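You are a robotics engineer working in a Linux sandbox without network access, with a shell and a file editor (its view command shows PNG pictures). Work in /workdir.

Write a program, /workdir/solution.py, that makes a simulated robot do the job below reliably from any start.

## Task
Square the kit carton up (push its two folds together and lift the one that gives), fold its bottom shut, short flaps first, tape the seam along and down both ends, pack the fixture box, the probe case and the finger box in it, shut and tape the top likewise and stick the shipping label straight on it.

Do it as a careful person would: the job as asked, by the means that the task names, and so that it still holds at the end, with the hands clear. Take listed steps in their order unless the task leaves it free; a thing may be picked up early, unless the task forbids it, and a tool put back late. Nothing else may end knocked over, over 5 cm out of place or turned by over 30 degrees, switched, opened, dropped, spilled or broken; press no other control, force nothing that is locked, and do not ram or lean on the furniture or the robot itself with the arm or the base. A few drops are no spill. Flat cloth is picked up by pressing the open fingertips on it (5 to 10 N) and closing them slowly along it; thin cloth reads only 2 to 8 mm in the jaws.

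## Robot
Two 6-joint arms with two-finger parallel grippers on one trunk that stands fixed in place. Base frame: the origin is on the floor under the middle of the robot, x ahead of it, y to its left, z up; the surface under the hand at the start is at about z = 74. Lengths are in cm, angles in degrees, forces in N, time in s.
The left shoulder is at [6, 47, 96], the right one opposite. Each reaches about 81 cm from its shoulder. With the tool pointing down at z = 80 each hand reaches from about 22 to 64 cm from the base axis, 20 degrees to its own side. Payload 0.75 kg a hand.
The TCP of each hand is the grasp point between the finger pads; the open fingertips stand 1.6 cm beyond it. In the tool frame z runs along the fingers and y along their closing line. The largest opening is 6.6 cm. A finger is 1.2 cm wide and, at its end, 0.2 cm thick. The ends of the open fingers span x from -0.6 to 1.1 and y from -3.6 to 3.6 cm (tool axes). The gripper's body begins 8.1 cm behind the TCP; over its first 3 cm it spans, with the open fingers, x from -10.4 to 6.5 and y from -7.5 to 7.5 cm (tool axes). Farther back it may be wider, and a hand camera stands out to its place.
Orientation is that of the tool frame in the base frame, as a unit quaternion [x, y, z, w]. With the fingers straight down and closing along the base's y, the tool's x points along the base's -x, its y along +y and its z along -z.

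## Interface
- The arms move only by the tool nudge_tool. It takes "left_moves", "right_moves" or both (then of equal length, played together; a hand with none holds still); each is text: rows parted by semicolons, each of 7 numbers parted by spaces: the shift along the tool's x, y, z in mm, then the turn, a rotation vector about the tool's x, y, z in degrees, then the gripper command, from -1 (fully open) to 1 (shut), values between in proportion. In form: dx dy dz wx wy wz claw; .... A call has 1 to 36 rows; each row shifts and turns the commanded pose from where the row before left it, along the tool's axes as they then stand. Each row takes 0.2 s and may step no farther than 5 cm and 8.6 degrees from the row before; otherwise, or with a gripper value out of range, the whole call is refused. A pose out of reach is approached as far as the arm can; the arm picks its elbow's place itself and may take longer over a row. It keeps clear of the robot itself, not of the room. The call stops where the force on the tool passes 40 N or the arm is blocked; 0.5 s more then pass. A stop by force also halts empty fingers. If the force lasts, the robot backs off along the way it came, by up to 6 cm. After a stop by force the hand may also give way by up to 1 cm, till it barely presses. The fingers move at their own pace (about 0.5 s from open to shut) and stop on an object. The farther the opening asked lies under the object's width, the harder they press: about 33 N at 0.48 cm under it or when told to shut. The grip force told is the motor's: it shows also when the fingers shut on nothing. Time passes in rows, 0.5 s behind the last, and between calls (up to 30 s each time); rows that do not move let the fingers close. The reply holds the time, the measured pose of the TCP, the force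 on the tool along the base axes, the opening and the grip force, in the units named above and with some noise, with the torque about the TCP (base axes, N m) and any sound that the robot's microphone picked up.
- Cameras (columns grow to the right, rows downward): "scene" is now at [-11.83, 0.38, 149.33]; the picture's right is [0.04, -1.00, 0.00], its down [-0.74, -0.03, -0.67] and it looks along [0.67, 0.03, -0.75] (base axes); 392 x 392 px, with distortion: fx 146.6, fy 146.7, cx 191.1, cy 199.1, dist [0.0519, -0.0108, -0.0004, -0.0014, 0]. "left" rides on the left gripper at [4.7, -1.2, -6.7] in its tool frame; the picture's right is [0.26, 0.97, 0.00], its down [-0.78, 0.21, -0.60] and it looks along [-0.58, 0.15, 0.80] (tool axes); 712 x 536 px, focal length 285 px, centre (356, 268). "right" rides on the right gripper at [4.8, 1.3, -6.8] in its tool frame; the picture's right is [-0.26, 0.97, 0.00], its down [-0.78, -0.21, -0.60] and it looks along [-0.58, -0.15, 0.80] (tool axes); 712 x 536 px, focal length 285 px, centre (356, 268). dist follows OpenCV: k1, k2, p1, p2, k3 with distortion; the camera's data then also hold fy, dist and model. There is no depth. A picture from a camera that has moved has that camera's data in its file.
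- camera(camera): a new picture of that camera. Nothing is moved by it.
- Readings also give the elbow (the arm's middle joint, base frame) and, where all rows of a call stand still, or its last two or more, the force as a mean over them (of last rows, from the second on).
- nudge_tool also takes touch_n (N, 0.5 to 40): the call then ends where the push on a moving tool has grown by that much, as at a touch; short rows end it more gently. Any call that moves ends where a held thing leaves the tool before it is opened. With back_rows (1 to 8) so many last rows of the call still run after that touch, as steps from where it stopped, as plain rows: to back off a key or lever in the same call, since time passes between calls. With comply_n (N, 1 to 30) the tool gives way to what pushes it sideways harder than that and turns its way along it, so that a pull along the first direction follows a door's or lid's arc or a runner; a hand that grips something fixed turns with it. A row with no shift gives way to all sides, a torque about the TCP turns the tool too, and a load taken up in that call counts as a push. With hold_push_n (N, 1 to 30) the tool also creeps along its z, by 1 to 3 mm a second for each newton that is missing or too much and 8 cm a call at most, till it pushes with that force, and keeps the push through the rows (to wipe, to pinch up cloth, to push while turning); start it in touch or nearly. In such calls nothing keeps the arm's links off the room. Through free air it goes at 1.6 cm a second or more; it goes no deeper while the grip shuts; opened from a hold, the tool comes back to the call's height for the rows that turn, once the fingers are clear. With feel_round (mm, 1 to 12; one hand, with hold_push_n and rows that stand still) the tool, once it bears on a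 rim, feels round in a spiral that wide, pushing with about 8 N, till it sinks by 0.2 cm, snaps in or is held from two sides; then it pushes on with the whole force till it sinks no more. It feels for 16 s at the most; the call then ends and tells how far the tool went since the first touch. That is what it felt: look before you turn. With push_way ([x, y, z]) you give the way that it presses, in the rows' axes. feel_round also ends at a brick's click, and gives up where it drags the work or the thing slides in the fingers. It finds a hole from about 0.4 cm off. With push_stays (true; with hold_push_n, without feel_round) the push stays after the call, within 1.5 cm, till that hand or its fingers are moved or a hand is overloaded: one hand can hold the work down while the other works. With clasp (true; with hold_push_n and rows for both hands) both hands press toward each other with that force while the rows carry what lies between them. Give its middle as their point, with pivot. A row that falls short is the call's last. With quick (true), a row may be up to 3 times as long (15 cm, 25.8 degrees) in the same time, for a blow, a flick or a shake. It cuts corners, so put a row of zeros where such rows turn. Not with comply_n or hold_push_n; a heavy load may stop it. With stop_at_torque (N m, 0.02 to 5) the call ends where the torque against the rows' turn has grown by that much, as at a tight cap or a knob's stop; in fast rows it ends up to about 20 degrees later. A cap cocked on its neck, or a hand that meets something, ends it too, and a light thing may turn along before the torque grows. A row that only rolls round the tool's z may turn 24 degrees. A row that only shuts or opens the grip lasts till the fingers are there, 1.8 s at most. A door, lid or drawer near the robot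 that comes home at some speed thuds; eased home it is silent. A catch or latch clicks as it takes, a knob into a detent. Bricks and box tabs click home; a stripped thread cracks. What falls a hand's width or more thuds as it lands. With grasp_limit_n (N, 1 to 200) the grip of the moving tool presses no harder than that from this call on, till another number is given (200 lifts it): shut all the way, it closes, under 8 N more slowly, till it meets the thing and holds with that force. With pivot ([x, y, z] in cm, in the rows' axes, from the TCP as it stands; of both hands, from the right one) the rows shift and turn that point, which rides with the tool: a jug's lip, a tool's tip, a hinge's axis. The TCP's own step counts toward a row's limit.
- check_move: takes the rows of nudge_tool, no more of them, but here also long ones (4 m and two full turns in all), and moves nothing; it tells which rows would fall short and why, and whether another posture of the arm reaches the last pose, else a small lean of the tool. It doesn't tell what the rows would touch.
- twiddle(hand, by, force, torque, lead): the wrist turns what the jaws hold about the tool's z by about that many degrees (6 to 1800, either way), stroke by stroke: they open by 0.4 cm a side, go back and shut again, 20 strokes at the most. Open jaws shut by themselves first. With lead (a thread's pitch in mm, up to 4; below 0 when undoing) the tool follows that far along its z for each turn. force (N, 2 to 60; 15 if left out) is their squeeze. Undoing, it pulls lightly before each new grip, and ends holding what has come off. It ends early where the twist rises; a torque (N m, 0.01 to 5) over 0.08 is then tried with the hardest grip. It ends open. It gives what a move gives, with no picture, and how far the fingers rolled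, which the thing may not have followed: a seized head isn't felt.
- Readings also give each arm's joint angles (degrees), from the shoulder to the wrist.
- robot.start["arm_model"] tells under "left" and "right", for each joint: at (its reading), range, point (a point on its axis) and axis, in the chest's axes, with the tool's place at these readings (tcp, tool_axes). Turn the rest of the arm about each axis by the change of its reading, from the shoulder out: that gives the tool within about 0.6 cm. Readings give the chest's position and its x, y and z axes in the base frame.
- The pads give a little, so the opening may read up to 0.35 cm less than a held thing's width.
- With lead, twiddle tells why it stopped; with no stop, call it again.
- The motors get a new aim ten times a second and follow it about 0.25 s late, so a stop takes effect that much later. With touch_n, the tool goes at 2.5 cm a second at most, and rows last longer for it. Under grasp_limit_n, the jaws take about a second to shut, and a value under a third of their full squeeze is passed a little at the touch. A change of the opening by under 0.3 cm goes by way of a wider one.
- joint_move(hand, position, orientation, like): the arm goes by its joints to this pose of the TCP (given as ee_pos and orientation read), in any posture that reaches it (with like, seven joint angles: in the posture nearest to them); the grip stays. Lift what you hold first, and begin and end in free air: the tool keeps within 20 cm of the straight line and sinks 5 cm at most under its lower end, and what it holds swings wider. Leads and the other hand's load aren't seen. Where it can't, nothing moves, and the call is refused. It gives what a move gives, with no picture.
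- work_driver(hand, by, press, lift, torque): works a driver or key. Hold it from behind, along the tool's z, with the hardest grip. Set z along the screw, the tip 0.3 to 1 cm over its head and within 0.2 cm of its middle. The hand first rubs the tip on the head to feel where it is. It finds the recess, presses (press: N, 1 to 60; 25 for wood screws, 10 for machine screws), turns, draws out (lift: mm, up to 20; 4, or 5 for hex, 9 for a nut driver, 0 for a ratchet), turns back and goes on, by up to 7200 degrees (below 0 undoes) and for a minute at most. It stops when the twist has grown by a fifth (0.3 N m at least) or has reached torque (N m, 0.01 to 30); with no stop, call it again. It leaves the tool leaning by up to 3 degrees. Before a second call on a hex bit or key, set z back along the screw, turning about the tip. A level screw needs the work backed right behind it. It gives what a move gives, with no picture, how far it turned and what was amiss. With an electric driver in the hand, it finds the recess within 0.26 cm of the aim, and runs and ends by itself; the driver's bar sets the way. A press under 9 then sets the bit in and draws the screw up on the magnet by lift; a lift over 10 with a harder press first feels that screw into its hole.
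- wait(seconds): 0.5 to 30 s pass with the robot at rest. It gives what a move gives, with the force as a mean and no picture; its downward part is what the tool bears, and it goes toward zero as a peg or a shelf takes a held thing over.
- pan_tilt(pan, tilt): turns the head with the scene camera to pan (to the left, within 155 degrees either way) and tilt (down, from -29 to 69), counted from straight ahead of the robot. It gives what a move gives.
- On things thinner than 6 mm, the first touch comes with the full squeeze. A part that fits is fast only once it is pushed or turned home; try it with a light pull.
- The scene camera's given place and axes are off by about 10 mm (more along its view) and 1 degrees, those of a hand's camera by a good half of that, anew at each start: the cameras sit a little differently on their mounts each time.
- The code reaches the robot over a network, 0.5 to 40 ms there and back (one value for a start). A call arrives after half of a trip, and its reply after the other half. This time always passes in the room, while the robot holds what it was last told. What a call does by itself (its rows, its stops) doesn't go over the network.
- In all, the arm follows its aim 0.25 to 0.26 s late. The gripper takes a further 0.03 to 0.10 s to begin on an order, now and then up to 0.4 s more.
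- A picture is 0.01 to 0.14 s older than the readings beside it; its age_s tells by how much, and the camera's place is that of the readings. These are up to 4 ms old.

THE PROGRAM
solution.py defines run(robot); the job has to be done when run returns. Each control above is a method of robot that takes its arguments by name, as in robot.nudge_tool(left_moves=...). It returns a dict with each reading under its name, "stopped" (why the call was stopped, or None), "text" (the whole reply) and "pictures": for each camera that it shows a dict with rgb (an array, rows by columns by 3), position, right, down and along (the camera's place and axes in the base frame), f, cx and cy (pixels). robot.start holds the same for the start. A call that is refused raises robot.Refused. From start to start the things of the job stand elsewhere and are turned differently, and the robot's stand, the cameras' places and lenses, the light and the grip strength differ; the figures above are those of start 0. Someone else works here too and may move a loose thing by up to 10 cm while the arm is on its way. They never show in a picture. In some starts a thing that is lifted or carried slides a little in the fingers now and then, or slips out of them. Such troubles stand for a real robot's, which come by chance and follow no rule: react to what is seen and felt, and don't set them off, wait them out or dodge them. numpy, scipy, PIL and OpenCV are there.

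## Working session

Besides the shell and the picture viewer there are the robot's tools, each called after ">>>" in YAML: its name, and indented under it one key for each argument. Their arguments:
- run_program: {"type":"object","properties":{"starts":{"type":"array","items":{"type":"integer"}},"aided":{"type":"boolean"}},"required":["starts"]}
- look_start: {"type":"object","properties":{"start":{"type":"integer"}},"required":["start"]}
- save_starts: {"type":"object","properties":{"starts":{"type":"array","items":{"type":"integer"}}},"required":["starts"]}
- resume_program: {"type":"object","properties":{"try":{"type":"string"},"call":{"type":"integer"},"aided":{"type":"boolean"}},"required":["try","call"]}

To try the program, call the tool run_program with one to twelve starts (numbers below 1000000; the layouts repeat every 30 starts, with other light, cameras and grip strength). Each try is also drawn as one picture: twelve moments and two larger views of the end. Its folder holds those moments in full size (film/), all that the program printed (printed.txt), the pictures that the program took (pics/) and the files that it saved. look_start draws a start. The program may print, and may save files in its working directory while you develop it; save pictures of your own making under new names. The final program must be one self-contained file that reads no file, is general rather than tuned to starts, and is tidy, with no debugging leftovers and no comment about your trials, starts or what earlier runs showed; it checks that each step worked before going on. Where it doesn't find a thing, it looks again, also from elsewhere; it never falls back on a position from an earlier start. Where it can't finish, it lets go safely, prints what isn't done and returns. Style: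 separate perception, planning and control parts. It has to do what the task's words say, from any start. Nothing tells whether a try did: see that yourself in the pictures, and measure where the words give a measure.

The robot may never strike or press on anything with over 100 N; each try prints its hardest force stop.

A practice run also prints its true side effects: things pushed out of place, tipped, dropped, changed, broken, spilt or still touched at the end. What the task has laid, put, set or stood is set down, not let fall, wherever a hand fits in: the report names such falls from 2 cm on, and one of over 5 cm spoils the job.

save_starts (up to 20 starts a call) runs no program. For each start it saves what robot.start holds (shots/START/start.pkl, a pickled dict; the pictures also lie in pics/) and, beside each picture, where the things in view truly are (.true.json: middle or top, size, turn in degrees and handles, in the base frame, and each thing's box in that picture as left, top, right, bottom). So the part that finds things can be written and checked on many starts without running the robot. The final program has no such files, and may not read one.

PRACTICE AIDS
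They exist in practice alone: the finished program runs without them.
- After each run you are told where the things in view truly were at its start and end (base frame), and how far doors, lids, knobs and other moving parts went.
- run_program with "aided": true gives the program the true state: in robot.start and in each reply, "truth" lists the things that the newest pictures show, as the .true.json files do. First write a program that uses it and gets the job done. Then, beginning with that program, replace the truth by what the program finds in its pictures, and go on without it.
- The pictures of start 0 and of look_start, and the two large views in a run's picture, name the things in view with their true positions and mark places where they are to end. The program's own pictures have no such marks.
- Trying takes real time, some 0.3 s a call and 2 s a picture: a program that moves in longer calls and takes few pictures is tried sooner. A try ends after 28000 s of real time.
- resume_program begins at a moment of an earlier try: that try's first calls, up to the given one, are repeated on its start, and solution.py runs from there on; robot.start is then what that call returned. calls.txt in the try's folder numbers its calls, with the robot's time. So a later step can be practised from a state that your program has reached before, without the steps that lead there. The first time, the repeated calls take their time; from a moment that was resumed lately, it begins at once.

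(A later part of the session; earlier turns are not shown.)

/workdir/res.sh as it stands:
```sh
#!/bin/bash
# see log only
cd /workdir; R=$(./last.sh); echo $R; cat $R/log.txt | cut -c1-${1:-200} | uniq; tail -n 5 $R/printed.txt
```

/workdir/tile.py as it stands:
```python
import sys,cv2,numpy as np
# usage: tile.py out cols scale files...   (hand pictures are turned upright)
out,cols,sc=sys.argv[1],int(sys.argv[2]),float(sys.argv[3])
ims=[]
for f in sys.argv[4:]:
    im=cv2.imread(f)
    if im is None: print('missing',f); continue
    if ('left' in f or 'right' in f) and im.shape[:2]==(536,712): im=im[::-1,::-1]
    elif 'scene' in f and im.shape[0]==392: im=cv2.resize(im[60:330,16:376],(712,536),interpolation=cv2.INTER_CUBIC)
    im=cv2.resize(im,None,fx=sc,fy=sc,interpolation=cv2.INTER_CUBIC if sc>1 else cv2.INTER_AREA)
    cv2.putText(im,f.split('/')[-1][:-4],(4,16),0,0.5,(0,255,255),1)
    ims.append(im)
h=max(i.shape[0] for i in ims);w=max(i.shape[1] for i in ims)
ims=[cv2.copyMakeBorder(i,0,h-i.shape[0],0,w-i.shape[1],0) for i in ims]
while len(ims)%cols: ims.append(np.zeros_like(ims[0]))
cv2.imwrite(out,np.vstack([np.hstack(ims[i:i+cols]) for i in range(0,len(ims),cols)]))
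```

```bash
cd /workdir; cat src/p7_pack.py src/p8_job.py
```

```text
# ======================================================================================
# Planning: packing and labelling
# ======================================================================================

RIM = 2 * LONG_HINGE + CARD / 2 + FLAP  # the height of the open upright carton
LABEL_OFFSET = -4.2  # from the seam


class Berth:
    """Where a box goes in the carton, by which hand, and how that hand leans to keep clear of the flaps."""

    def __init__(self, box, hand, x, level, heading, dip, lean):
        self.box, self.hand = box, hand
        width, height = box.size[1:]
        self.grip = tip_at([0, 0, max(0.8, height - 2.4) - height / 2], pointing(0, dip))
        self.rest = frame([x, 0, level + height / 2], rot(Z, heading))
        self.entry = frame([x, 0, level + width / 2 * abs(sin(lean))], rot(Y, lean) @ rot(Z, heading)) @ frame(height / 2 * Z)


BERTHS = [Berth(PROBE_CASE, "left", -2.9, FLOOR, -90, 80, 15),
          Berth(FINGER_BOX, "right", 2.9, FLOOR, 90, 80, -15),
          Berth(FIXTURE_BOX, "left", 2.4, FLOOR + FINGER_BOX.size[2], 0, 72, 0)]
HAND_BODY = np.array([[x, y, z] for xs, ys, zs in (((-3, 3), (-7.5, 0, 7.5), (-8, -11)), ((-10.4,), (-2.2, 2.2), (-9, -13.5)),
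                                                   ((6.5,), (-1.5, 1.5), (-7, -9.5)), ((-3.3, 2.8), (-5.6, 5.6), (-6,)),
                                                   ((0,), (-3.6, 3.6), (1.6,))) for x in xs for y in ys for z in zs])


def clearance(pose, carton):
    """How far the open hand keeps from the walls and flaps of the open upright carton, be it inside or outside."""
    x, y, z = apply(inv(carton.place) @ pose, HAND_BODY).T
    flare = -np.tan(np.radians(np.where(x < 0, *carton.upper[:2]))) * np.clip(z - carton.lid, 0, FLAP)
    depth = np.minimum(HALF_WIDTH + flare - abs(x), HALF_LENGTH - abs(y))
    return np.maximum(depth if carton.holds(pose[:3, 3]) else -depth - CARD, z - RIM).min()


def box_grasp(arm, berth, box, carton):
    """The best pose from which to grip a box: from either end, and leaning sideways where reach or room ask for it."""
    def merit(choice):
        lean, pose = choice
        reach = max(min(arm.margin(q), arm.margin(arm.inverse(shifted(pose, 7 * Z), q))) * (1 if q[4] > 0 else 0.3)
                    for q in arm.postures(pose))
        return min(15, reach, 10 * clearance(pose, carton)) - abs(lean) / 3
    return max(((lean, box @ frame(R=rot(Z, flip) @ rot(X, lean)) @ berth.grip)
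                for flip in (0, 180) for lean in (0, 8, -8, 16, -16, 24, -24)), key=merit)[1]


def pack_box(m, berth, grasp, carton):
    """Picks a box up from a viewpoint over it and sets it in its berth."""
    def check_hold():
        if abs(arm.width - berth.box.size[1]) > 0.7:
            raise Failure(f"the {berth.box.name} isn't in the jaws")
    arm = m.arms[berth.hand]
    down = carton.place @ berth.entry @ berth.grip
    above = shifted(down, (TABLE + RIM + 5.5 - down[2, 3]) * Z)
    m.go(arm, shifted(grasp, 12 * Z if carton.holds(grasp[:3, 3]) else 6 * Z), step=2)
    m.settle(arm)
    m.go(arm, grasp, step=0.8)
    m.grip(arm, 0)
    check_hold()
    m.go(arm, shifted(grasp, 6 * Z), step=1.5)
    m.travel(above[2, 3] - TABLE, **{arm.name: [above, down]})
    m.go(arm, shifted(down, 2 * Z), step=1.5)
    m.go(arm, shifted(down, 0.1 * Z), step=0.5, rest=1)
    check_hold()
    m.grip(arm, berth.box.size[1] + 0.9)
    m.go(arm, shifted(down, 4 * Z), step=1)
    m.go(arm, above, step=2)


def label_pinch(label, back=0.0, up=0.0):
    """The hand's pose at the label's free end, the jaws over and under it."""
    return label @ tip_at([1.2 - LABEL.size[0] / 2 - back, 0, up], pointing(0, 22, -90))


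def peel_label(m, label):
    arm = m.left
    m.set_opening(arm, 2.5)
    m.travel(12, left=[label_pinch(label, 5, 1), label_pinch(label)])
    m.go(arm, label_pinch(label, 2.5), step=1)
    m.settle(arm, within=0.1)
    m.go(arm, label_pinch(label), step=0.7)
    m.settle(arm)
    m.grip(arm, 0)
    m.go(arm, [label_pinch(label, *way) for way in ((1.4, 0.3), (3.4, 1), (6.4, 2), (10.4, 3), (12.4, 8))], step=0.7)


def lay_label(m, carton):
    """Lowers the label's hanging end on the near flap, lays the rest down and draws the finger out from under it."""
    def at(y, z):
        return carton.place @ tip_at([LABEL_OFFSET, y, carton.lid + z], pointing(-90, 22, -90))
    arm = m.left
    m.travel(carton.lid + 12, left=[at(2.5, 8), at(4.2, 0.6)])
    m.go(arm, at(2.5, 6.5), step=1)
    m.settle(arm, within=0.1)
    m.go(arm, [at(2.6, 5.1), at(3.3, 3.9), at(3.9, 2.1), at(4.2, 0.6)], step=0.5)
    m.grip(arm, 1.0)
    m.go(arm, [at(5.2, 1), at(6.5, 1), at(8, 1.1), at(10, 3)], step=0.4)
    m.go(arm, at(12, 8), step=1.5)


def rub_label(m, carton, label):
    """The left hand holds the carton while the right one strokes the label from its middle to both ends."""
    def finger(x, up=0.0):
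        point = apply(label, [x, 0, 0])
        return (tip_at([*point[:2], TABLE + carton.lid + up], carton.place[:3, :3] @ pointing(90, 70), HEEL), -6 * Z * (up == 0))
    hold = carton.place @ tip_at([5.5, 9, carton.lid], pointing(-110, 45), HEEL)
    m.set_opening(m.left, 0)
    m.set_opening(m.right, 3.5)
    m.travel(carton.lid + 10, left=[shifted(hold, 3 * Z), hold], right=[finger(0, 3), finger(5), finger(-5)])
    m.go(m.left, (hold, -14 * Z), step=0.6)
    for end in (5.2, -5.2):
        m.go(m.right, [finger(0, 1.5), finger(0), finger(end), finger(end, 1.5)], step=0.6)
    m.move(shifted(hold, 5 * Z), finger(-5, 5), step=1.5)


# ======================================================================================
# Planning: the job
# ======================================================================================

HOME = np.array([35.0, -18, 117, 0, 71, 0])  # clear of the work and of the head's view
SURVEY = {  # postures well above the table that tell the joints' offsets apart
    "left": [[52, 52, 40, 34, 90, 110], [64, 0, 116, -46, 30, 48], [74, 34, 58, -28, 106, -38], [44, 32, 76, -20, 82, -94],
             [38, 52, 46, 42, 70, -84], [14, -30, 154, 62, 46, -138], [-10, 2, 110, 52, 76, -116]],
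    "right": [[20, -24, 144, 72, 24, -42], [-6, 32, 90, 46, 88, -118], [-18, -14, 152, 54, 66, -154], [64, 26, 90, -22, 88, -34],
              [60, -12, 124, -48, 26, 30], [60, 48, 48, -40, 84, 62], [42, 42, 46, 30, 108, 74]]}
SAFE_HEIGHT = 30.0  # over the table, and over the carton however it stands


class Job:
    """The steps of the job. Each looks first, checks its result, and can be begun again after a failure."""

    def __init__(self, robot):
        self.m = Motion(robot)
        self.sight = Sight(self.m)
        self.carton = None
        self.gun = None  # while the gun is in hand: where it lay, and the hand's pose on it

    def steps(self):
        def shut(end):
            return [(f"fold the {end}'s short flaps", self.shut_short_flaps), (f"shut and tape the {end}", self.seal)]
        return [("find the carton", self.survey), ("square the carton up", self.square),
                ("stand it bottom up", lambda: self.turn_to(BOTTOM_UP)), *shut("bottom"),
                ("turn it over", lambda: self.turn_to(UPRIGHT)), ("spread its flaps", self.open_top),
                *[(f"pack the {berth.box.name}", lambda berth=berth: self.pack(berth)) for berth in BERTHS],
                *shut("top"), ("stick the label on", self.stick_label), ("rub the label down", self.smooth_label),
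                ("withdraw the hands", self.go_home)]

    # Looking

    def go_home(self, hands=HANDS):
        for name in hands:
            self.m.set_opening(self.m.arms[name], OPEN_WIDTH)
        self.m.travel(SAFE_HEIGHT, **{name: self.m.arms[name].forward(HOME) for name in hands})

    def locate_carton(self, hands=HANDS, others=()):
        """Looks at the carton from the sides; it should be as last known, or else like one of the others. Gives the views."""
        m = self.m
        for dip in (72, 62, 80):
            middle, paths = shifted(self.carton.place, self.carton.middle * Z)[:3, 3], {}
            for arm in (m.arms[name] for name in hands):
                m.set_opening(arm, OPEN_WIDTH)
                paths[arm.name] = self.sight.viewpoint(arm, middle, pointing(heading_of(middle - arm.shoulder) - 10 * arm.side, dip), 40)
            m.travel(SAFE_HEIGHT, **paths)
            views = [self.sight.view(name) for name in hands]
            carton, share = fit_carton(views, [self.carton, *others])
            if share > 0.7:
                self.carton = carton
                return views
            self.go_home(hands)
            carton, share = fit_carton([self.sight.view("scene")], [self.carton, *others], 14)
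            self.carton = carton if share > 0.7 else self.carton
        raise Failure("the carton doesn't look as it should")

    def confirm_carton(self):
        """Makes sure, with the hands about to touch it, that the carton hasn't been moved."""
        seen, share = fit_carton([self.sight.view("scene")], [self.carton], 14)
        if share > 0.7 and distance(seen.place, self.carton.place)[0] > 2:
            self.carton = seen
            raise Failure("the carton has been moved")

    def lookouts(self, arm):
        """Views of a hand's side of the table: from the head, and then from the hand as it sweeps over it."""
        self.go_home([arm.name])
        yield self.sight.view("scene")
        for x, y in ((42, 30), (54, 24), (54, 42), (34, 42), (34, 18), (54, 8)):
            target = np.array([x, arm.side * y, TABLE])
            self.m.travel(SAFE_HEIGHT, **{arm.name: self.sight.viewpoint(arm, target, pointing(heading_of(target - arm.shoulder), 80), 40)})
            yield self.sight.view(arm.name)

    def approach(self, arm, thing, axes_for, away):
        """Finds a thing outside the carton and looks at it from near by until two looks agree. Gives its pose."""
        def allowed(points):
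            return ~self.carton.holds(points)
        for view in self.lookouts(arm):
            pose, score = find_thing(view, thing, [43, 26 * arm.side, thing.height], (21, 30), allowed)
            for _ in range(3 if score > SEEN else 0):
                self.m.travel(RIM + 6, **{arm.name: self.sight.viewpoint(arm, pose[:3, 3], axes_for(pose), away)})
                seen, score = find_thing(self.sight.view(arm.name), thing, pose[:3, 3], (11, 11), allowed)
                if score > SEEN / 2 and agree(thing, seen, pose, 1.5):
                    return seen
                if score < SEEN:
                    break
                pose = seen
        raise Failure(f"the {thing.name} isn't to be found")

    # Steps

    def survey(self):
        """Finds the flat carton, and calibrates arms and cameras on it."""
        m = self.m
        for arm in m.arms.values():
            m.jump(arm, arm.angles)
        m.move(m.left.swing_to(HOME), m.right.swing_to(HOME))
        for pan, tilt in ((0, 56), (15, 48), (-15, 48), (0, 48)):
            views = [self.sight.view("scene")]
            flat = find_flat_carton(views[0])
            if flat:
                break
            m.call("pan_tilt", pan=pan, tilt=tilt)
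        else:
            raise Failure("no flat carton is to be seen")
        for arm in m.arms.values():
            for posture in SURVEY[arm.name]:
                m.go(arm, arm.swing_to(np.array(posture, float)), rest=2)
                views.append(self.sight.view(arm.name))
            m.go(arm, arm.swing_to(HOME))
        self.carton, shares = calibrate(views + [self.sight.view("scene")], flat)
        for arm in m.arms.values():
            m.jump(arm, arm.angles)
        if len(shares) < 12 or min(shares[0], shares[-1], np.percentile(shares, 15)) < 0.6:
            raise Failure("the views of the flat carton don't agree")

    def square(self):
        if self.carton.shear > FLAT:
            self.locate_carton(others=self.half_open())
        square_up(self.m, self.carton, self.confirm_carton)
        self.carton = lock_square(self.m)
        self.locate_carton(others=self.half_open())
        if self.carton.shear < 76:
            raise Failure("the carton hasn't stayed square")

    def half_open(self):
        return [Carton(self.carton.place @ frame(-7 * Y), LYING, shear) for shear in (FLAT, 30)]

    def turn_to(self, turns):
        while self.carton.turns < turns:
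            before = self.carton
            self.carton = quarter_turn(self.m, before, PACKING_PLACE if before.turns + 1 == UPRIGHT else WORK_PLACE, self.confirm_carton)
            self.locate_carton(others=[before])
            if self.carton.turns == before.turns:
                raise Failure("the carton hasn't turned")

    def open_top(self):
        self.carton = spread_flaps(self.m, self.carton, self.confirm_carton)
        self.locate_carton()
        if max(self.carton.upper[:2]) > -7:
            raise Failure("the long flaps haven't stayed apart")

    def shut_short_flaps(self):
        self.carton = fold_short_flaps(self.m, self.carton, self.confirm_carton)
        self.locate_carton()

    def seal(self):
        """Folds the upper long flaps and tapes the seam."""
        m = self.m
        self.carton = fold_long_flaps(m, self.carton, self.confirm_carton)
        self.locate_carton(["right"])
        gun = self.approach(m.right, GUN, lambda pose: (pose @ GUN_GRIP)[:3, :3], 32)
        grasp_gun(m, gun)
        self.gun = gun, GUN_GRIP
        raise_gun(m, gun, self.carton)
        held, score = search(self.sight.view("left"), GUN, m.right.pose @ inv(GUN_GRIP), [1.5, 0, 2, 0, 12, 0])
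        if score > SEEN:
            self.gun = gun, inv(held) @ m.right.pose
        lay_tape(m, self.carton, self.gun[1])
        return_gun(m, *self.gun)
        self.gun = None
        views = self.locate_carton(others=[self.carton.folded(45, 92)])
        if min(tape_shows(views, self.carton)) < 0.7:
            raise Failure("the tape doesn't cover the seam and both ends")

    def pack(self, berth):
        m, arm, box = self.m, self.m.arms[berth.hand], berth.box
        pose = self.approach(arm, box, lambda pose: box_grasp(arm, berth, pose, self.carton)[:3, :3], 24)
        pack_box(m, berth, box_grasp(arm, berth, pose, self.carton), self.carton)
        self.locate_carton()
        self.go_home()

    def stick_label(self):
        m = self.m
        label = self.approach(m.left, LABEL, lambda pose: pose[:3, :3] @ pointing(0, 40, -90), 22)
        peel_label(m, label)
        lay_label(m, self.carton)

    def smooth_label(self):
        views = self.locate_carton()
        middle = apply(self.carton.place, [0, 0, self.carton.lid])
        label, score = max((find_thing(view, LABEL, middle, (9, 9)) for view in views), key=lambda found: found[1])
        if score < SEEN:
            raise Failure("the label isn't on the carton")
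        rub_label(self.m, self.carton, label)

    # Failures

    def let_go(self):
        """Frees the hands from whatever they touch or hold."""
        m = self.m
        for arm in m.arms.values():
            arm.restart()
        m.move(**{arm.name: shifted(arm.goal, 4 * Z - 2 * arm.goal[:3, 2]) for arm in m.arms.values()}, step=1)
        if self.gun:
            m.go(m.right, m.right.raised(m.right.goal, TABLE + self.carton.lid + 24), step=1.5)
            return_gun(m, *self.gun)
            self.gun = None
        m.move(**{arm.name: arm.raised(arm.goal, TABLE + SAFE_HEIGHT) for arm in m.arms.values()}, step=2)
        for arm in m.arms.values():
            m.jump(arm, arm.angles)


def run(robot):
    job = Job(robot)
    steps = job.steps()
    for done, (name, step) in enumerate(steps):
        for tries_left in (2, 1, 0):
            try:
                step()
                break
            except Failure as failure:
                print(f"Trying to {name}: {failure}.")
                job.let_go()
                if not tries_left:
                    print("Not done: " + "; ".join(name for name, _ in steps[done:]) + ".")
                    return
    print("The carton is packed, taped and labelled.")
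```

```bash
cd /workdir; cat src/dev.py lib.py; cat last.sh see.sh; ls runs | tail -20; ls runs/058_start1
```

```text
import pickle,base64,sys,time,zlib,traceback
np.set_printoptions(precision=2, suppress=True, linewidth=200)
LOG=open('log.txt','w')
def log(*a): print(*a,file=LOG,flush=True)
VERBOSE=set();STOP=None;FIRST=None
class Spy:
    def __init__(s,robot): s.robot=robot;s.start=robot.start;s.n=0;s.truth=robot.start.get('truth',[]);s.Refused=robot.Refused;s.pics=[];s.job=None;s.t=0
    def __getattr__(s,name):
        def f(**a):
            r=getattr(s.robot,name)(**a);s.n+=1;s.truth=r.get('truth',s.truth);s.t=r.get('t',s.t);m=s.job.m
            if name=='camera':
                p=dict(r['pictures'][a['camera']]);p['rgb']=cv2.imencode('.jpg',p['rgb'],[1,97,cv2.IMWRITE_JPEG_SAMPLING_FACTOR,cv2.IMWRITE_JPEG_SAMPLING_FACTOR_444])[1]
                c=s.job.sight.cameras[a['camera']]
                s.pics.append(dict(n=s.n,cam=a['camera'],pic=p,truth=s.truth,pose={h:x.pose for h,x in m.arms.items()},motors={h:x.motors for h,x in m.arms.items()},carton=s.job.carton and s.job.carton.__dict__,cal=(c.grey,c.mount,c.arm and c.arm.offset,c.arm and c.arm.lean),by=[f.name for f in traceback.extract_stack()][-5:-3]))
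            for l in r['text'].split('\n'):
                k=l.split(':')[0]
                if l and not (k.startswith(('left_','right_','chest','head','truth','taken','stops so')) or k=='t' or 'joints allow' in k): log('   #%d !'%s.n,l[:170])
            return r
        return f
    def T(s,name):
        for t in s.truth:
            if t['name']==name: return t
    def angles(s):
        o=[]
        for t in sorted(s.truth,key=lambda t:t['name']):
            if 'now' in t and t['name'][:3]=='kit' and (abs(t['now'])>.5) and t['name'][11:] not in ('back wall','right wall'): o.append('%s=%.0f'%(''.join(w[0] for w in t['name'].split()[2:] if w!='flap'),t['now']))
        f,b=s.T('kit carton'),s.T('kit carton back wall')
        if f and b: o.append('%s'%((np.array(f['centre'])+b['centre'])/2).round(1))
        return ' '.join(o)
def show(m,tag='',hands=HANDS):
    o='#%d %s'%(m.robot.n,tag)
    for h in hands:
        a=m.arms[h];P=a.pose
        o+=' %s p%s e%s %.0fd F%s w%.1f'%(h[0],P[:3,3].round(1),a.off_goal(a.contact).round(1),distance(P,a.goal)[1],a.force.round().astype(int),a.width)
    log('    ',' '.join(o.split()),'|',m.robot.angles())
ARM_MODEL={'left': {'at': [35.4, 6.08, 0.0, 98.85, 0.0, 76.32, 35.24], 'range': [[-175.0, 175.0], [-104.0, 70.0], [0.0, 0.0], [2.0, 178.0], [-175.0, 175.0], [-105.0, 126.0], [-175.0, 175.0]], 'point': [[6.0, 47.0, -4.8], [6.0, 47.0, 0.0], [6.0, 47.0, 0.0], [13.42, 41.73, 29.2], [29.17, 30.53, 24.05], [37.05, 24.94, 21.47], [36.86, 25.07, 11.0]], 'axis': [[0.0, 0.0, -1.0], [0.5793, 0.8151, 0.0], [0.0, 0.0, 0.0], [0.5793, 0.8151, 0.0], [-0.7876, 0.5597, 0.2577], [0.5793, 0.8151, -0.0001], [0.0178, -0.0126, 0.9998]], 'slides': [False, False, False, False, False, False, False], 'tcp': [36.7, 25.19, 1.5], 'tool_axes': [[-0.9999, 0.0019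, 0.0171], [0.0021, 0.9999, 0.0125], [-0.017, 0.0126, -0.9998]]}, 'right': {'at': [53.34, 23.82, 0.0, 73.41, 0.01, 84.13, 53.1], 'range': [[-175.0, 175.0], [-104.0, 70.0], [0.0, 0.0], [2.0, 178.0], [-175.0, 175.0], [-105.0, 126.0], [-175.0, 175.0]], 'point': [[6.0, -47.0, -4.81], [6.0, -47.0, 0.0], [6.0, -47.0, 0.0], [16.49, -32.91, 25.04], [28.33, -16.99, 22.52], [34.25, -9.03, 21.26], [34.1, -9.23, 10.79]], 'axis': [[0.0, 0.0, 1.0], [-0.8022, 0.597, 0.0], [0.0, 0.0, 0.0], [-0.8022, 0.597, 0.0], [0.5923, 0.7959, -0.1259], [-0.8022, 0.597, 0.0002], [-0.0144, -0.019, -0.9997]], 'slides': [False, False, False, False, False, False, False], 'tcp': [33.97, -9.41, 1.29], 'tool_axes': [[-0.9999, -0.0034, 0.0137], [-0.0036, 0.9998, -0.019], [-0.0136, -0.019, -0.9997]]}}
def hand_points(width=6.6):
    P=[]
    for s in (-1,1):
        for z,x0,x1,t in ((1.6,-.6,.6,.2),(-1,-1.5,1.4,.9),(-3.5,-2.4,2.1,1.6),(-6,-3.3,2.8,2.3),(-8,-3,3,2.3)):
            P+=[[x,s*(width/2+y),z] for x in (x0,x1) for y in (0,t)]
    box=lambda xs,ys,zs:[[x,y,z] for x in xs for y in ys for z in zs]
    P+=box((-3,3),(-7.5,-3.7,0,3.7,7.5),(-11,-8))+box((-10.4,-6),(-2.2,2.2),(-13.5,-9))+box((4,6.5),(-1.5,1.5),(-9.5,-7))+box((-3,3),(-3,3),(-14,-17,-20,-23))
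    return np.array(P,float)
def arm_points(a,q,width=6.6):
    T,p,_=a.chain(q);L=np.array([p[i]+(p[j]-p[i])*s for i,j in ((1,2),(2,4)) for s in np.linspace(0,1,11)])
    Hp=hand_points(width)
    if a.load[0]>3: Hp=np.r_[Hp,apply(inv(GUN_GRIP),[[x,y,z] for x,y in ((15,-6),(15,-3),(11,-6),(7,-5.5),(3,-4.6),(8.7,1),(3.3,6.2),(-2,1)) for z in (-2.9,2.9)]+[[x,y,z] for x in (-15.3,-12,-9,-6) for y in (-2.7,-.6) for z in (-1.5,1.5)])]
    return np.r_[apply(T,Hp),L],np.r_[np.zeros(len(Hp)),np.full(len(L),3.5)]
def audit(m,trace):
    """trace: list of (qL,wL,qR,wR) per row"""
    o=[];tr=trace
    for k,a in enumerate((m.left,m.right)):
        Q=np.array([t[2*k] for t in tr])
        if abs(Q-Q[0]).max()<1e-6: continue
        mg=[a.margin(q) for q in Q];i=int(np.argmin(mg));st=abs(np.diff(Q,axis=0)).max()
        if mg[i]<4 or st>25: o.append('%s margin %.0f at %s step %.0f'%(a.name,mg[i],Q[i].round(),st))
        z=min((arm_points(a,t[2*k],t[2*k+1])[0][20*2:20*2+52,2]).min() for t in tr)
        if z<75: o.append('%s body z %.1f'%(a.name,z))
    dm=99
    for t in tr:
        (P,r),(Q,s)=arm_points(m.left,t[0],t[1]),arm_points(m.right,t[2],t[3]);dm=min(dm,(np.linalg.norm(P[:,None]-Q,axis=2)-r[:,None]-s).min())
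    if dm<2.5: o.append('arms %.1f apart'%dm)
    if o: log('   AUDIT #%d'%(m.robot.n+1),'; '.join(o))
_row=Arm.row
def _rowspy(a,goal,push):
    if not hasattr(a,'tr') or not a.tr: a.tr=[a.goal_angles]
    r=_row(a,goal,push);a.tr.append(a.goal_angles);return r
Arm.row=_rowspy
_call=Motion.call
def _callspy(m,control,**k):
    if control=='nudge_tool':
        T=[getattr(a,'tr',None) or [a.goal_angles] for a in (m.left,m.right)];w=[(1-a.claw)*3.3 for a in (m.left,m.right)]
        audit(m,[(T[0][min(i,len(T[0])-1)],w[0],T[1][min(i,len(T[1])-1)],w[1]) for i in range(max(map(len,T)))])
        m.left.tr=m.right.tr=None
    return _call(m,control,**k)
Motion.call=_callspy

def wrapfn(name,after):
    f=globals()[name]
    def g(*a,**k):
        r=f(*a,**k);after(r,*a);return r
    globals()[name]=g
def cs(c): return ' '.join(('(%.1f %.1f) %.1f t%d sh%.0f %s %s'%(*c.place[:2,3],heading_of(c.place[:3,0]),c.turns,c.shear,np.round(c.bottom).astype(int),np.round(c.top).astype(int))).split())
SPY=[]
wrapfn('fit_carton',lambda r,V,G,*_:log('  #%d fit'%SPY[0].n,len(V),'%.2f'%r[1],*((cs(r[0]),'|',SPY[0].angles()) if V[0].camera.arm else ('scene',(inv(G[0].place)@r[0].place)[:2,3]))))
wrapfn('calibrate',lambda r,V,f:log('  cal',cs(r[0]),np.array(r[1]),'|',SPY[0].angles(),*[c.arm.offset for c in dict.fromkeys(v.camera for v in V) if c.arm]))
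def _s(r,v,th,*a):
    t=SPY[0].T(th.name.replace('tape gun','red tape gun'))
    log('  #%d see'%SPY[0].n,th.name,'hand' if v.camera.arm else 'scene','%.2f'%r[1],r[0][:3,3].round(1),'%.0f t%.0f'%(heading_of(r[0][:3,0]),np.degrees(np.arccos(min(1,r[0][2,2])))),'|',t and (t['centre'],t['yaw'],t['tilt']))
wrapfn('search',_s)
wrapfn('tape_shows',lambda r,*a:log('  tape',np.array(r)))
_move=Motion.move
def _movespy(m,left=None,right=None,**k):
    try: _move(m,left,right,**k)
    finally:
        st=[f.name for f in traceback.extract_stack()][:-1];st=[n for n in st if n not in('go','play','grip','_movespy')]
        if st[-1] in VERBOSE: show(m,st[-1],[h for h,p in zip(HANDS,(left,right)) if p is not None])
Motion.move=_movespy
def state(job,k,spy):
    return pickle.dumps(dict(n=spy.n,k=k,arms={h:{a:b for a,b in x.__dict__.items() if a!='tr'} for h,x in job.m.arms.items()},cams={h:{a:b for a,b in c.__dict__.items() if a!='arm'} for h,c in job.sight.cameras.items()},job={a:(b.__dict__ if a=='carton' and b else b) for a,b in job.__dict__.items() if a not in('m','sight')}))
_init=Job.__init__;_steps=Job.steps;_run=run
class Done(BaseException): pass
def _jobinit(job,spy):
    spy.job=job;job.first=0
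    if not STATE: return _init(job,spy)
    st=pickle.loads(base64.b64decode(STATE));spy.n=st['n'];real=spy.start;spy.start=dict(real,arm_model=ARM_MODEL,pictures={});_init(job,spy)
    for h,a in job.m.arms.items(): a.__dict__.update(st['arms'][h]);a.read(real)
    for h,d in st['cams'].items(): c=job.sight.cameras[h]=Camera.__new__(Camera);c.__dict__.update(d,arm=job.m.arms.get(h))
    job.__dict__.update(st['job']);job.carton=Carton(**st['job']['carton']);job.first=st['k']
def _stepsspy(job):
    spy=job.m.robot
    def w(k,name,f):
        def g():
            if STOP is not None and k>=STOP: open('ck_%d.pkl'%k,'wb').write(state(job,k,spy));log('END before',k,'call',spy.n);raise Done
            if k not in seen: open('ck_%d.pkl'%k,'wb').write(state(job,k,spy))
            seen.add(k);log('STEP',k,name,'call',spy.n,'t=%.0f'%spy.t)
            try: f()
            except Failure as e: log('FAIL',e);show(job.m);raise
        return g
    seen=set()
    return [(n,w(k,n,f)) for k,(n,f) in enumerate(_steps(job))][job.first:]
Job.__init__=_jobinit;Job.steps=_stepsspy
def run(robot):
    spy=Spy(robot);SPY[:]=[spy]
    try: _run(spy)
    except Done: pass
    finally: log('calls',spy.n,'t',spy.t,'cpu %.0f'%time.process_time());pickle.dump(spy.pics,open('pics.pkl','wb'))
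import glob,pickle,json,time,sys
for f in sorted(glob.glob('/workdir/src/p[0-9]*.py')): exec(compile(open(f).read(),f,'exec'),globals())
np.set_printoptions(precision=2,suppress=True,linewidth=200)
DQ0=dict(right=[-1.67,0.03,-0.07,3.68,1.2,0.72],left=[0,0.89,-1.31,-0.74,2.22,-0.14])
CAM0=dict(right=[0.08,0.02,-0.12,0.2,0.53,0.62],left=[-0.39,0.36,-1.55,-0.11,0.26,0.12])
def start(n=0): return pickle.load(open('/workdir/shots/%d/start.pkl'%n,'rb'))
def last(): 
    import os;return max(glob.glob('/workdir/runs/*/'),key=os.path.getmtime).rstrip('/')
def views(run,st=None,cal=None):
    """cal: {name:(offset,mount)}"""
    st=st or start(0);A={h:Arm(h,st) for h in HANDS};o=[]
    C={n:Camera(st['pictures'][n],A.get(n)) for n in ('scene',)+HANDS}
    if cal is None: cal={h:(DQ0[h],twist(CAM0[h])) for h in HANDS}
    for n,(dq,mt,*ln) in cal.items():
        C[n].mount=mt
        if n in A: A[n].offset=np.array(dq);A[n].lean=ln[0] if ln else np.eye(4)
    for p in pickle.load(open(run+'/pics.pkl','rb')):
        a=A.get(p['cam'])
        if a: a.motors=p['motors'][p['cam']]
        v=View(p['pic'],C[p['cam']]);v.info=p;v.rgb=np.asarray(p['pic']['rgb']);v.T={t['name']:t for t in p['truth']};o.append(v)
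    return o
def data(n,cal={}):
    r='/workdir/runs/057_start%d'%n;return views(r,pickle.load(open(r+'/start.pkl','rb')),cal)
def grid(im,hx,hy,k):
    im=im[::-1].copy()
    for x in range(-int(hx),int(hx)+1):
        c=int(round((x+hx)*k));im[::4,c]=(0,255,255) if x%5==0 else (0,110,110)
        if x%5==0: cv2.putText(im,str(x),(c+2,12),0,.45,(255,255,0),1)
    for y in range(-int(hy),int(hy)+1):
        r=int(round((hy-y)*k));im[r,::4]=(0,255,255) if y%5==0 else (0,110,110)
        if y%5==0: cv2.putText(im,str(y),(2,r-2),0,.45,(255,255,0),1)
    return im
def save(im,name='a'): cv2.imwrite('/workdir/v/%s.png'%name,np.ascontiguousarray(im[...,::-1]))
def gamma(im,g=.7): return (255*(im/255.)**g).astype(np.uint8)
def u8(c): return np.clip(140*np.maximum(c,0)**.8,0,255).astype(np.uint8)
def truth(n):
    D={}
    for f in glob.glob('/workdir/shots/%d/pics/*.true.json'%n):
        d=json.load(open(f));D.update({t['name']:t for t in (d if isinstance(d,list) else d['things'])})
    return D
def draw(v,blocks=(),rays=None,k=1.,tag='',crop=None,size=None,gaps=None):
    """picture with blocks and rays; crop=(centre point, half px)"""
    im=u8(v.colour);o=np.zeros(2)
    if crop is not None:
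        c=v.project(crop[0]);h=crop[1];k=size/2/h;o=c-h
        im=cv2.warpAffine(im,np.array([[k,0,-k*o[0]+(k-1)/2],[0,k,-k*o[1]+(k-1)/2]]),(size,size),flags=cv2.INTER_LINEAR)
    else: im=cv2.resize(im,None,fx=k,fy=k,interpolation=cv2.INTER_AREA if k<1 else cv2.INTER_LINEAR)
    px=lambda p:((p-o+.5)*k-.5)
    for T,h in blocks:
        for a,b in zip(SIDE_A,SIDE_B):
            P=v.project(apply(T,((a+b)+np.linspace(-1,1,8)[:,None]*np.cross(a,b))*h));P=P[P[:,0]!=-1000]
            if len(P)>1: cv2.polylines(im,[np.clip(px(P)*16,-1e6,1e6).astype(np.int32)],False,(0,230,0),1,cv2.LINE_AA,4)
    if rays is not None and len(rays):
        for i,p in enumerate(px(v.project(apply(v.pose,rays*20)))):
            cv2.circle(im,tuple(int(t) for t in p.round()),1,(255,0,0) if gaps is None or abs(gaps[i])>1.5 else (0,80,255),-1)
    if v.camera.arm and v.pose[2,1]>0: im=im[::-1,::-1].copy()
    cv2.putText(im,str(tag),(3,14),0,.5,(255,255,0),1);return im
def sheet(ims,cols,name='a'):
    h,w=max(i.shape[0] for i in ims),max(i.shape[1] for i in ims)
    ims=[cv2.copyMakeBorder(i,0,h-i.shape[0],0,w-i.shape[1],0) for i in ims];ims+=[0*ims[0]]*(-len(ims)%cols)
    save(np.vstack([np.hstack(ims[i:i+cols]) for i in range(0,len(ims),cols)]),name)
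#!/bin/bash
ls -dt /workdir/runs/*/ | head -1 | sed 's:/$::'
#!/bin/bash
# see.sh cols scale [grep pattern]
cd /workdir; R=$(./last.sh); echo $R; cat $R/log.txt | cut -c1-230 | grep -v "pic (" | uniq; tail -n 5 $R/printed.txt; python3 tile.py v/a.png ${1:-4} ${2:-0.7} $(ls $R/pics/*.png | grep -v /000 | grep "${3:-png}")
044_start0
045_start0
046_start0
047_start0
048_start0
049_start0
050_start0
051_start0
052_start0
053_start0
054_start0
055_start0
056_start0
057_start0
057_start1
057_start14
057_start22
057_start24
057_start26
058_start1
calls.txt
ck_0.pkl
ck_1.pkl
ck_2.pkl
ck_3.pkl
film
film.png
log.txt
pics
pics.pkl
printed.txt
solution.py
```

```bash
cd /workdir; ./res.sh 230; ls runs/058_start1/film runs/058_start1/pics | head -80
```

```text
/workdir/runs/058_start1
STEP 0 find the carton call 0 t=0
  cal (43.6 -5.3) -0.5 t0 sh2 [0 0 0 0] [0 0 0 0] [1.   1.   1.   1.   0.94 0.84 1.   1.   1.   0.92 0.93 1.   1.   1.   1.   1.  ] | lw=2 [43.  -5.  74.7] [ 2.2   0.96 -1.13 -5.2  -2.65  2.48] [-0.7  -0.39 -0.2   0.67 -0.19 -2.82
STEP 1 square the carton up call 38 t=80
  #46 fit 1 1.00 scene [-0.03 -0.03]
  #75 fit 2 0.67 (44.6 -6.3) 0.6 t0 sh81 [-1 0 0 43] [ 0 0 -1 -2] | bb=-5 fb=1 lw=81 rb=39 [44.  -6.1 82.8]
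  #82 fit 1 0.90 scene [-0.47 -0.59]
  #88 fit 2 0.78 (44.6 -6.2) 0.7 t0 sh81 [-3 -4 -1 43] [ 0 0 -1 0] | bb=-5 fb=1 lw=81 rb=39 [44.  -6.1 82.8]
STEP 2 stand it bottom up call 88 t=157
  #98 fit 1 0.89 scene [-0.04 -0.18]
  #111 fit 2 0.89 (45.1 -5.8) 2.5 t1 sh82 [ 0 -4 0 39] [0 0 0 0] | bb=-3 fb=1 ft=1 lw=82 rb=39 [44.3 -5.6 87.6]
STEP 3 fold the bottom's short flaps call 111 t=197
  #117 fit 1 0.66 scene [1.18 3.33]
     #118 fold_short_flaps l p[46.4 9.2 92.4] e[2. 0.9 4.3] 4d F[-10 7 26] w6.6 r p[ 46.3 -21.2 88.1] e[ 0.6 -1.5 -0.1] 2d F[-5 0 -1] w6.6 | bb=-1 fb=1 ft=-7 lb=-11 lw=91 rb=172 [47.3 -6.1 87.6]
     #119 fold_short_flaps l p[42. 5.7 93.7] e[-0.1 -0.2 -0.4] 0d F[ 7 -5 0] w6.6 r p[ 48.2 -17.6 94.5] e[ 0.1 -0.1 0.3] 0d F[-6 -3 1] w6.5 | bb=-1 fb=1 lb=-2 lw=88 rb=110 [46.8 -6.1 87.6]
FAIL a short flap would not bend in
     #119 l p[42. 5.7 93.7] e[-0.1 -0.2 -0.4] 0d F[ 7 -5 0] w6.6 r p[ 48.2 -17.6 94.5] e[ 0.1 -0.1 0.3] 0d F[-6 -3 1] w6.5 | bb=-1 fb=1 lb=-2 lw=88 rb=110 [46.8 -6.1 87.6]
STEP 3 fold the bottom's short flaps call 123 t=219
  #129 fit 1 0.69 scene [3.92 2.42]
     #130 fold_short_flaps l p[46.3 9. 92.4] e[2. 0.7 4.2] 5d F[-8 6 24] w6.6 r p[ 46.2 -21.4 88.3] e[ 0.5 -1.7 0.1] 2d F[-7 0 0] w6.6 | bb=-1 fb=-2 ft=-8 lb=-21 lw=89 rb=169 [49.8 -6.  87.6]
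     #131 fold_short_flaps l p[42. 5.8 93.9] e[-0.1 -0. -0.3] 0d F[ 6 -5 0] w6.6 r p[ 48.2 -17.6 94.7] e[ 0.1 -0.1 0.5] 1d F[-6 -3 0] w6.5 | bb=-1 fb=-2 lb=-8 lw=88 rb=108 [48.8 -6.  87.6]
FAIL a short flap would not bend in
     #131 l p[42. 5.8 93.9] e[-0.1 -0. -0.3] 0d F[ 6 -5 0] w6.6 r p[ 48.2 -17.6 94.7] e[ 0.1 -0.1 0.5] 1d F[-6 -3 0] w6.5 | bb=-1 fb=-2 lb=-8 lw=88 rb=108 [48.8 -6.  87.6]
STEP 3 fold the bottom's short flaps call 135 t=237
  #143 fit 1 0.77 scene [5.63 1.6 ]
FAIL the carton has been moved
     #143 l p[44.3 11.8 94.1] e[-0.1 -0. -0.1] 0d F[0 0 3] w6.6 r p[ 45.8 -23.4 94.2] e[-0.1 0. -0. ] 1d F[ 6 2 -2] w6.5 | bb=-1 fb=-1 ft=-1 lb=-10 lw=88 rb=108 [48.6 -3.  89.6]
calls 147 t 248.3 cpu 13
Trying to fold the bottom's short flaps: a short flap would not bend in.
Trying to fold the bottom's short flaps: a short flap would not bend in.
Trying to fold the bottom's short flaps: the carton has been moved.
Not done: fold the bottom's short flaps; shut and tape the bottom; turn it over; spread its flaps; pack the probe case; pack the finger box; pack the fixture box; fold the top's short flaps; shut and tape the top; stick the label on; rub the label down; withdraw the hands.
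runs/058_start1/film:
00_0s.png
01_23s.png
02_44s.png
03_73s.png
04_86s.png
05_101s.png
06_124s.png
07_149s.png
08_171s.png
09_203s.png
10_224s.png
11_248s.png

runs/058_start1/pics:
000_left.json
000_left.png
000_right.json
000_right.png
000_scene.json
000_scene.png
004_scene.json
004_scene.png
006_left.json
006_left.png
010_left.json
010_left.png
013_left.json
013_left.png
015_left.json
015_left.png
018_left.json
018_left.png
020_left.json
020_left.png
023_left.json
023_left.png
027_right.json
027_right.png
029_right.json
029_right.png
032_right.json
032_right.png
035_right.json
035_right.png
037_right.json
037_right.png
040_right.json
040_right.png
042_right.json
042_right.png
045_scene.json
045_scene.png
057_scene.json
057_scene.png
092_left.json
092_left.png
093_right.json
093_right.png
101_scene.json
101_scene.png
106_left.json
106_left.png
107_right.json
107_right.png
119_scene.json
119_scene.png
133_left.json
133_left.png
134_right.json
134_right.png
141_scene.json
141_scene.png
154_scene.json
154_scene.png
169_scene.json
169_scene.png
```

View /workdir/runs/058_start1/film.png

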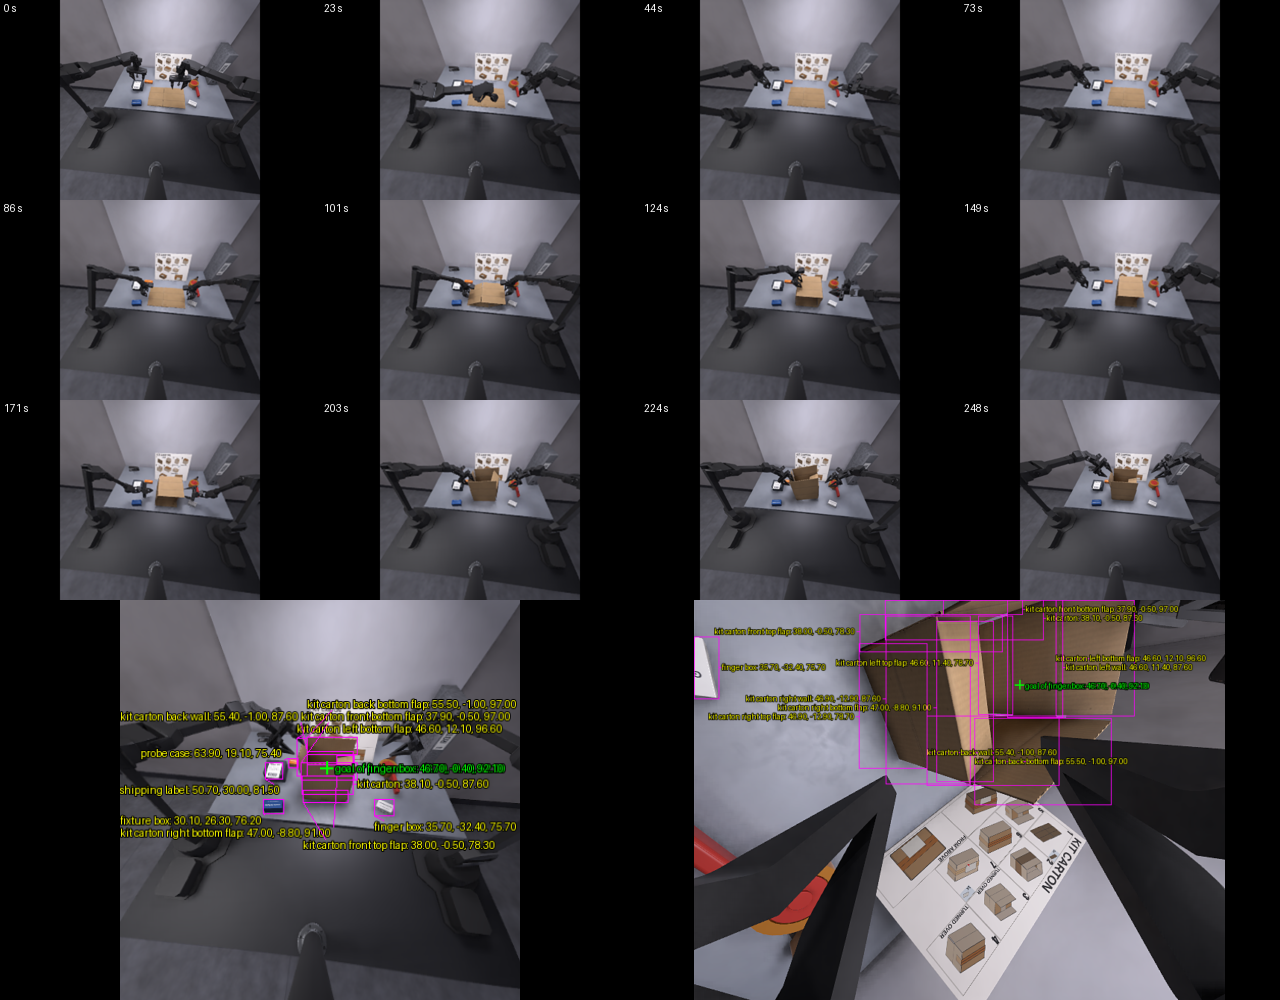

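```bash
cd /workdir; sed -n 105,125p runs/058_start1/calls.txt | cut -c1-150; grep -n "outside\|inside" src/e13.py src/e14.py | head -30; cat runs/034_start0/log.txt | cut -c1-200 | tail -30
```

```text
105 193.5 s nudge_tool
106 194.2 s nudge_tool
107 195.2 s nudge_tool
108 196.1 s nudge_tool
109 197.0 s nudge_tool
110 197.0 s camera
111 197.1 s camera
112 198.3 s nudge_tool
113 202.7 s nudge_tool
114 203.4 s nudge_tool
115 204.4 s nudge_tool
116 205.3 s nudge_tool
117 205.4 s camera
118 211.9 s nudge_tool
119 214.5 s nudge_tool
120 216.2 s nudge_tool
121 217.3 s nudge_tool
122 218.1 s joint_move
123 218.8 s joint_move
124 219.6 s nudge_tool
125 221.1 s nudge_tool
src/e13.py:4:    def outside(lean,d,gap=0,f=0,P=P,down=0):
src/e13.py:6:    def inside(lean,f):
src/e13.py:9:    st=[outside(45,1.5,6.5),outside(45,1.5,2,5),outside(45,1.5,0,8),outside(30,1.8,0,5,down=3),outside(30,5.8,0.3,0,down=5),inside(21,8)]
src/e13.py:15:    go(outside(30,5.8,1.2),outside(30,1.5,1.2),step=.8,turn=3);show(m,'up')
src/e13.py:17:        go(outside(30,1.5,0,f,down=1),step=.4,rest=2);show(m,'f%d'%f)
src/e13.py:19:    go(outside(30,1.5,0,5),outside(30,1.3,0,5,TAPING_PLACE),step=.8,turn=3);show(m,'drag');qs(m)
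src/e13.py:20:    go(outside(30,1.5,0.5,0,TAPING_PLACE),outside(35,1.5,2,0,TAPING_PLACE),outside(35,-3,6,0,TAPING_PLACE),step=.8,turn=3);show(m,'off')
src/e14.py:3:    def outside(lean,d,gap=0,f=0,P=P,down=0,skew=0):
src/e14.py:5:    def inside(lean,f):
src/e14.py:8:    st=[outside(45,1.5,6.5),outside(45,1.5,2,5),outside(45,1.5,0,8),outside(30,1.8,0,5,down=3),outside(30,5.8,0.3,0,down=5),inside(22,7),inside(6,12)]
src/e14.py:13:    go(inside(22,0),outside(30,5.8,1.2),outside(30,1,1.2),outside(35,1.3,1.2,skew=skew),step=.8,turn=3);show(m,'up')
src/e14.py:15:        go(outside(35,1.3,0,f,down=1,skew=skew),step=.4,rest=2);show(m,'f%d'%f)
src/e14.py:17:    go(outside(30,1.5,0,5,skew=skew),outside(30,1.3,0,5,T,skew=skew),step=.8,turn=3);show(m,'drag')
src/e14.py:18:    go(outside(30,1.5,0.5,0,T,skew=skew),outside(35,1.5,2,0,T,skew=skew),outside(35,-3,6,0,T),step=.8,turn=3);show(m,'off')
   AUDIT #45 right margin 8 at [   3.   35.   84. -121.  -97.  105.] step 3
     q [ 31.  18. 100.  53.  48.  -0.] [ 12.  21.  96.  51.  64. -13.]
CHECKPOINT h 51
#52 s0 l p[42.3 7. 94.4] e[ 0.3 -0. 0.2] 1d F[-8 11 0] w6.6 r p[ 47.7 -19.3 94.5] e[ 0.2 -0.1 0.3] 1d F[-6 -9 1] w6.6 | bb=-1.5 bt=1.4 lb=10.3 lw=86.3 rb=54.4 c[37.2, -8.3, 87.7] y-85 t90
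#53 s1 l p[42.9 5.3 94.7] e[0.8 0.3 0.5] 2d F[-7 10 -1] w6.5 r p[ 48.2 -17.9 94.5] e[ 0.6 -0.7 0.3] 1d F[ -3 -10 0] w6.6 | bb=-1.5 bt=1.2 lb=47.2 lw=88.3 rb=56.1 c[37.5, -7.3, 88.0] y-85 t90
#54 s2 l p[42.5 4. 94. ] e[ 0.4 -0.1 0.5] 1d F[-5 9 4] w6.6 r p[ 47.6 -16.3 93.6] e[0.1 0. 0.1] 1d F[-5 -9 3] w6.6 | bb=-1.5 bt=0.7 fb=-0.9 ft=0.6 lb=70.1 lw=87.3 rb=75.0 c[36.8, -6.6, 87.6] y-84 t90
#55 s3 l p[42. 4.7 89. ] e[-0.1 0.3 -0.5] 1d F[ 1 -1 6] w6.6 r p[ 47.3 -16.8 89.1] e[-0.2 -0.1 -0.4] 1d F[1 1 7] w6.6 | bb=-1.5 fb=-1.3 ft=1.5 lb=122.9 lw=87.5 rb=122.5 c[36.6, -6.6, 87.6] y-84 t90
#56 s4 l p[42. 7.7 87.6] e[-0.1 0.3 -0.5] 1d F[ 5 -13 -1] w6.6 r p[ 47. -19.5 87.7] e[-0.5 0.1 -0.4] 1d F[ 4 13 2] w6.6 | bb=-1.4 fb=-1.3 ft=1.4 lb=165.9 lw=85.4 rb=150.6 c[36.6, -6.5, 87.7] y-86 t90
CHECKPOINT j 56
#57 up l p[42.4 5.6 93.5] e[ 0.3 0.3 -0.3] 1d F[-1 1 -4] w6.6 r p[ 48. -18.1 93.6] e[ 0.4 -0.5 -0.2] 0d F[ 0 0 -4] w6.6 | bb=-1.3 fb=-1.3 ft=1.2 lb=111.7 lw=87.6 rb=112.0 c[37.0, -6.2, 87.6] y-88 t90
#58 f3 l p[42.1 4.1 93.8] e[-0. -0.1 0. ] 0d F[-7 10 1] w6.6 r p[ 47.5 -16.3 93.8] e[ 0. -0. -0.] 0d F[-7 -8 0] w6.6 | bb=-1.3 fb=-1.3 lb=88.1 lw=87.7 rb=80.3 c[37.2, -6.1, 87.6] y-88 t90
#59 f6 l p[42.2 4. 93.8] e[ 0.1 -0.1 0. ] 0d F[-7 11 1] w6.6 r p[ 47.6 -16.3 93.8] e[ 0.1 0.1 -0. ] 0d F[ 2 -6 1] w6.6 | bb=-1.3 fb=-1.3 lb=88.0 lw=89.5 rb=80.1 c[37.3, -6.3, 87.7] y-88 t90
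#60 f9 l p[42.3 3.9 93.9] e[ 0.2 -0.3 0.1] 1d F[-5 13 0] w6.6 r p[ 47.5 -16.2 93.8] e[ 0. 0.1 -0. ] 0d F[ 2 -7 2] w6.6 | bb=-1.3 fb=-1.3 lb=88.0 lw=92.1 rb=80.1 c[37.4, -6.6, 87.7] y-88 t90
#61 f12 l p[42.4 3.9 93.9] e[ 0.3 -0.3 0.1] 1d F[-5 14 1] w6.6 r p[ 47.5 -16.2 93.8] e[ 0. 0.1 -0. ] 1d F[ 2 -12 2] w6.6 | bb=-1.3 fb=-1.3 lb=88.0 lw=92.1 rb=80.1 c[37.4, -6.6, 87.7] y-88 t90
CHECKPOINT k 61
#62 drag l p[35.9 0.4 94. ] e[ 0.2 -0.2 0. ] 1d F[ 5 -5 0] w6.6 r p[ 50.3 -15. 94.1] e[-0.1 -0.3 0.1] 0d F[-7 -8 -2] w6.6 | bb=-1.3 bt=0.8 fb=-1.3 ft=0.7 lb=88.0 lw=90.3 rb=80.1 c[36.6, -11.1, 88.0] y
     q [57. 22. 88.  3. 39. 85.] [25. 42. 53. 30. 88. -7.]
#63 off l p[32.5 6.1 98.3] e[-0.1 0. -0.2] 1d F[ 4 -6 -1] w6.6 r p[ 53.4 -20.2 98.6] e[-0. -0.2 0.2] 0d F[-14 -5 -2] w6.6 | bb=-1.3 bt=0.8 fb=-1.3 ft=0.7 lb=88.0 lw=87.7 rb=80.0 c[36.5, -10.7, 87.6] y
CHECKPOINT l 64
```

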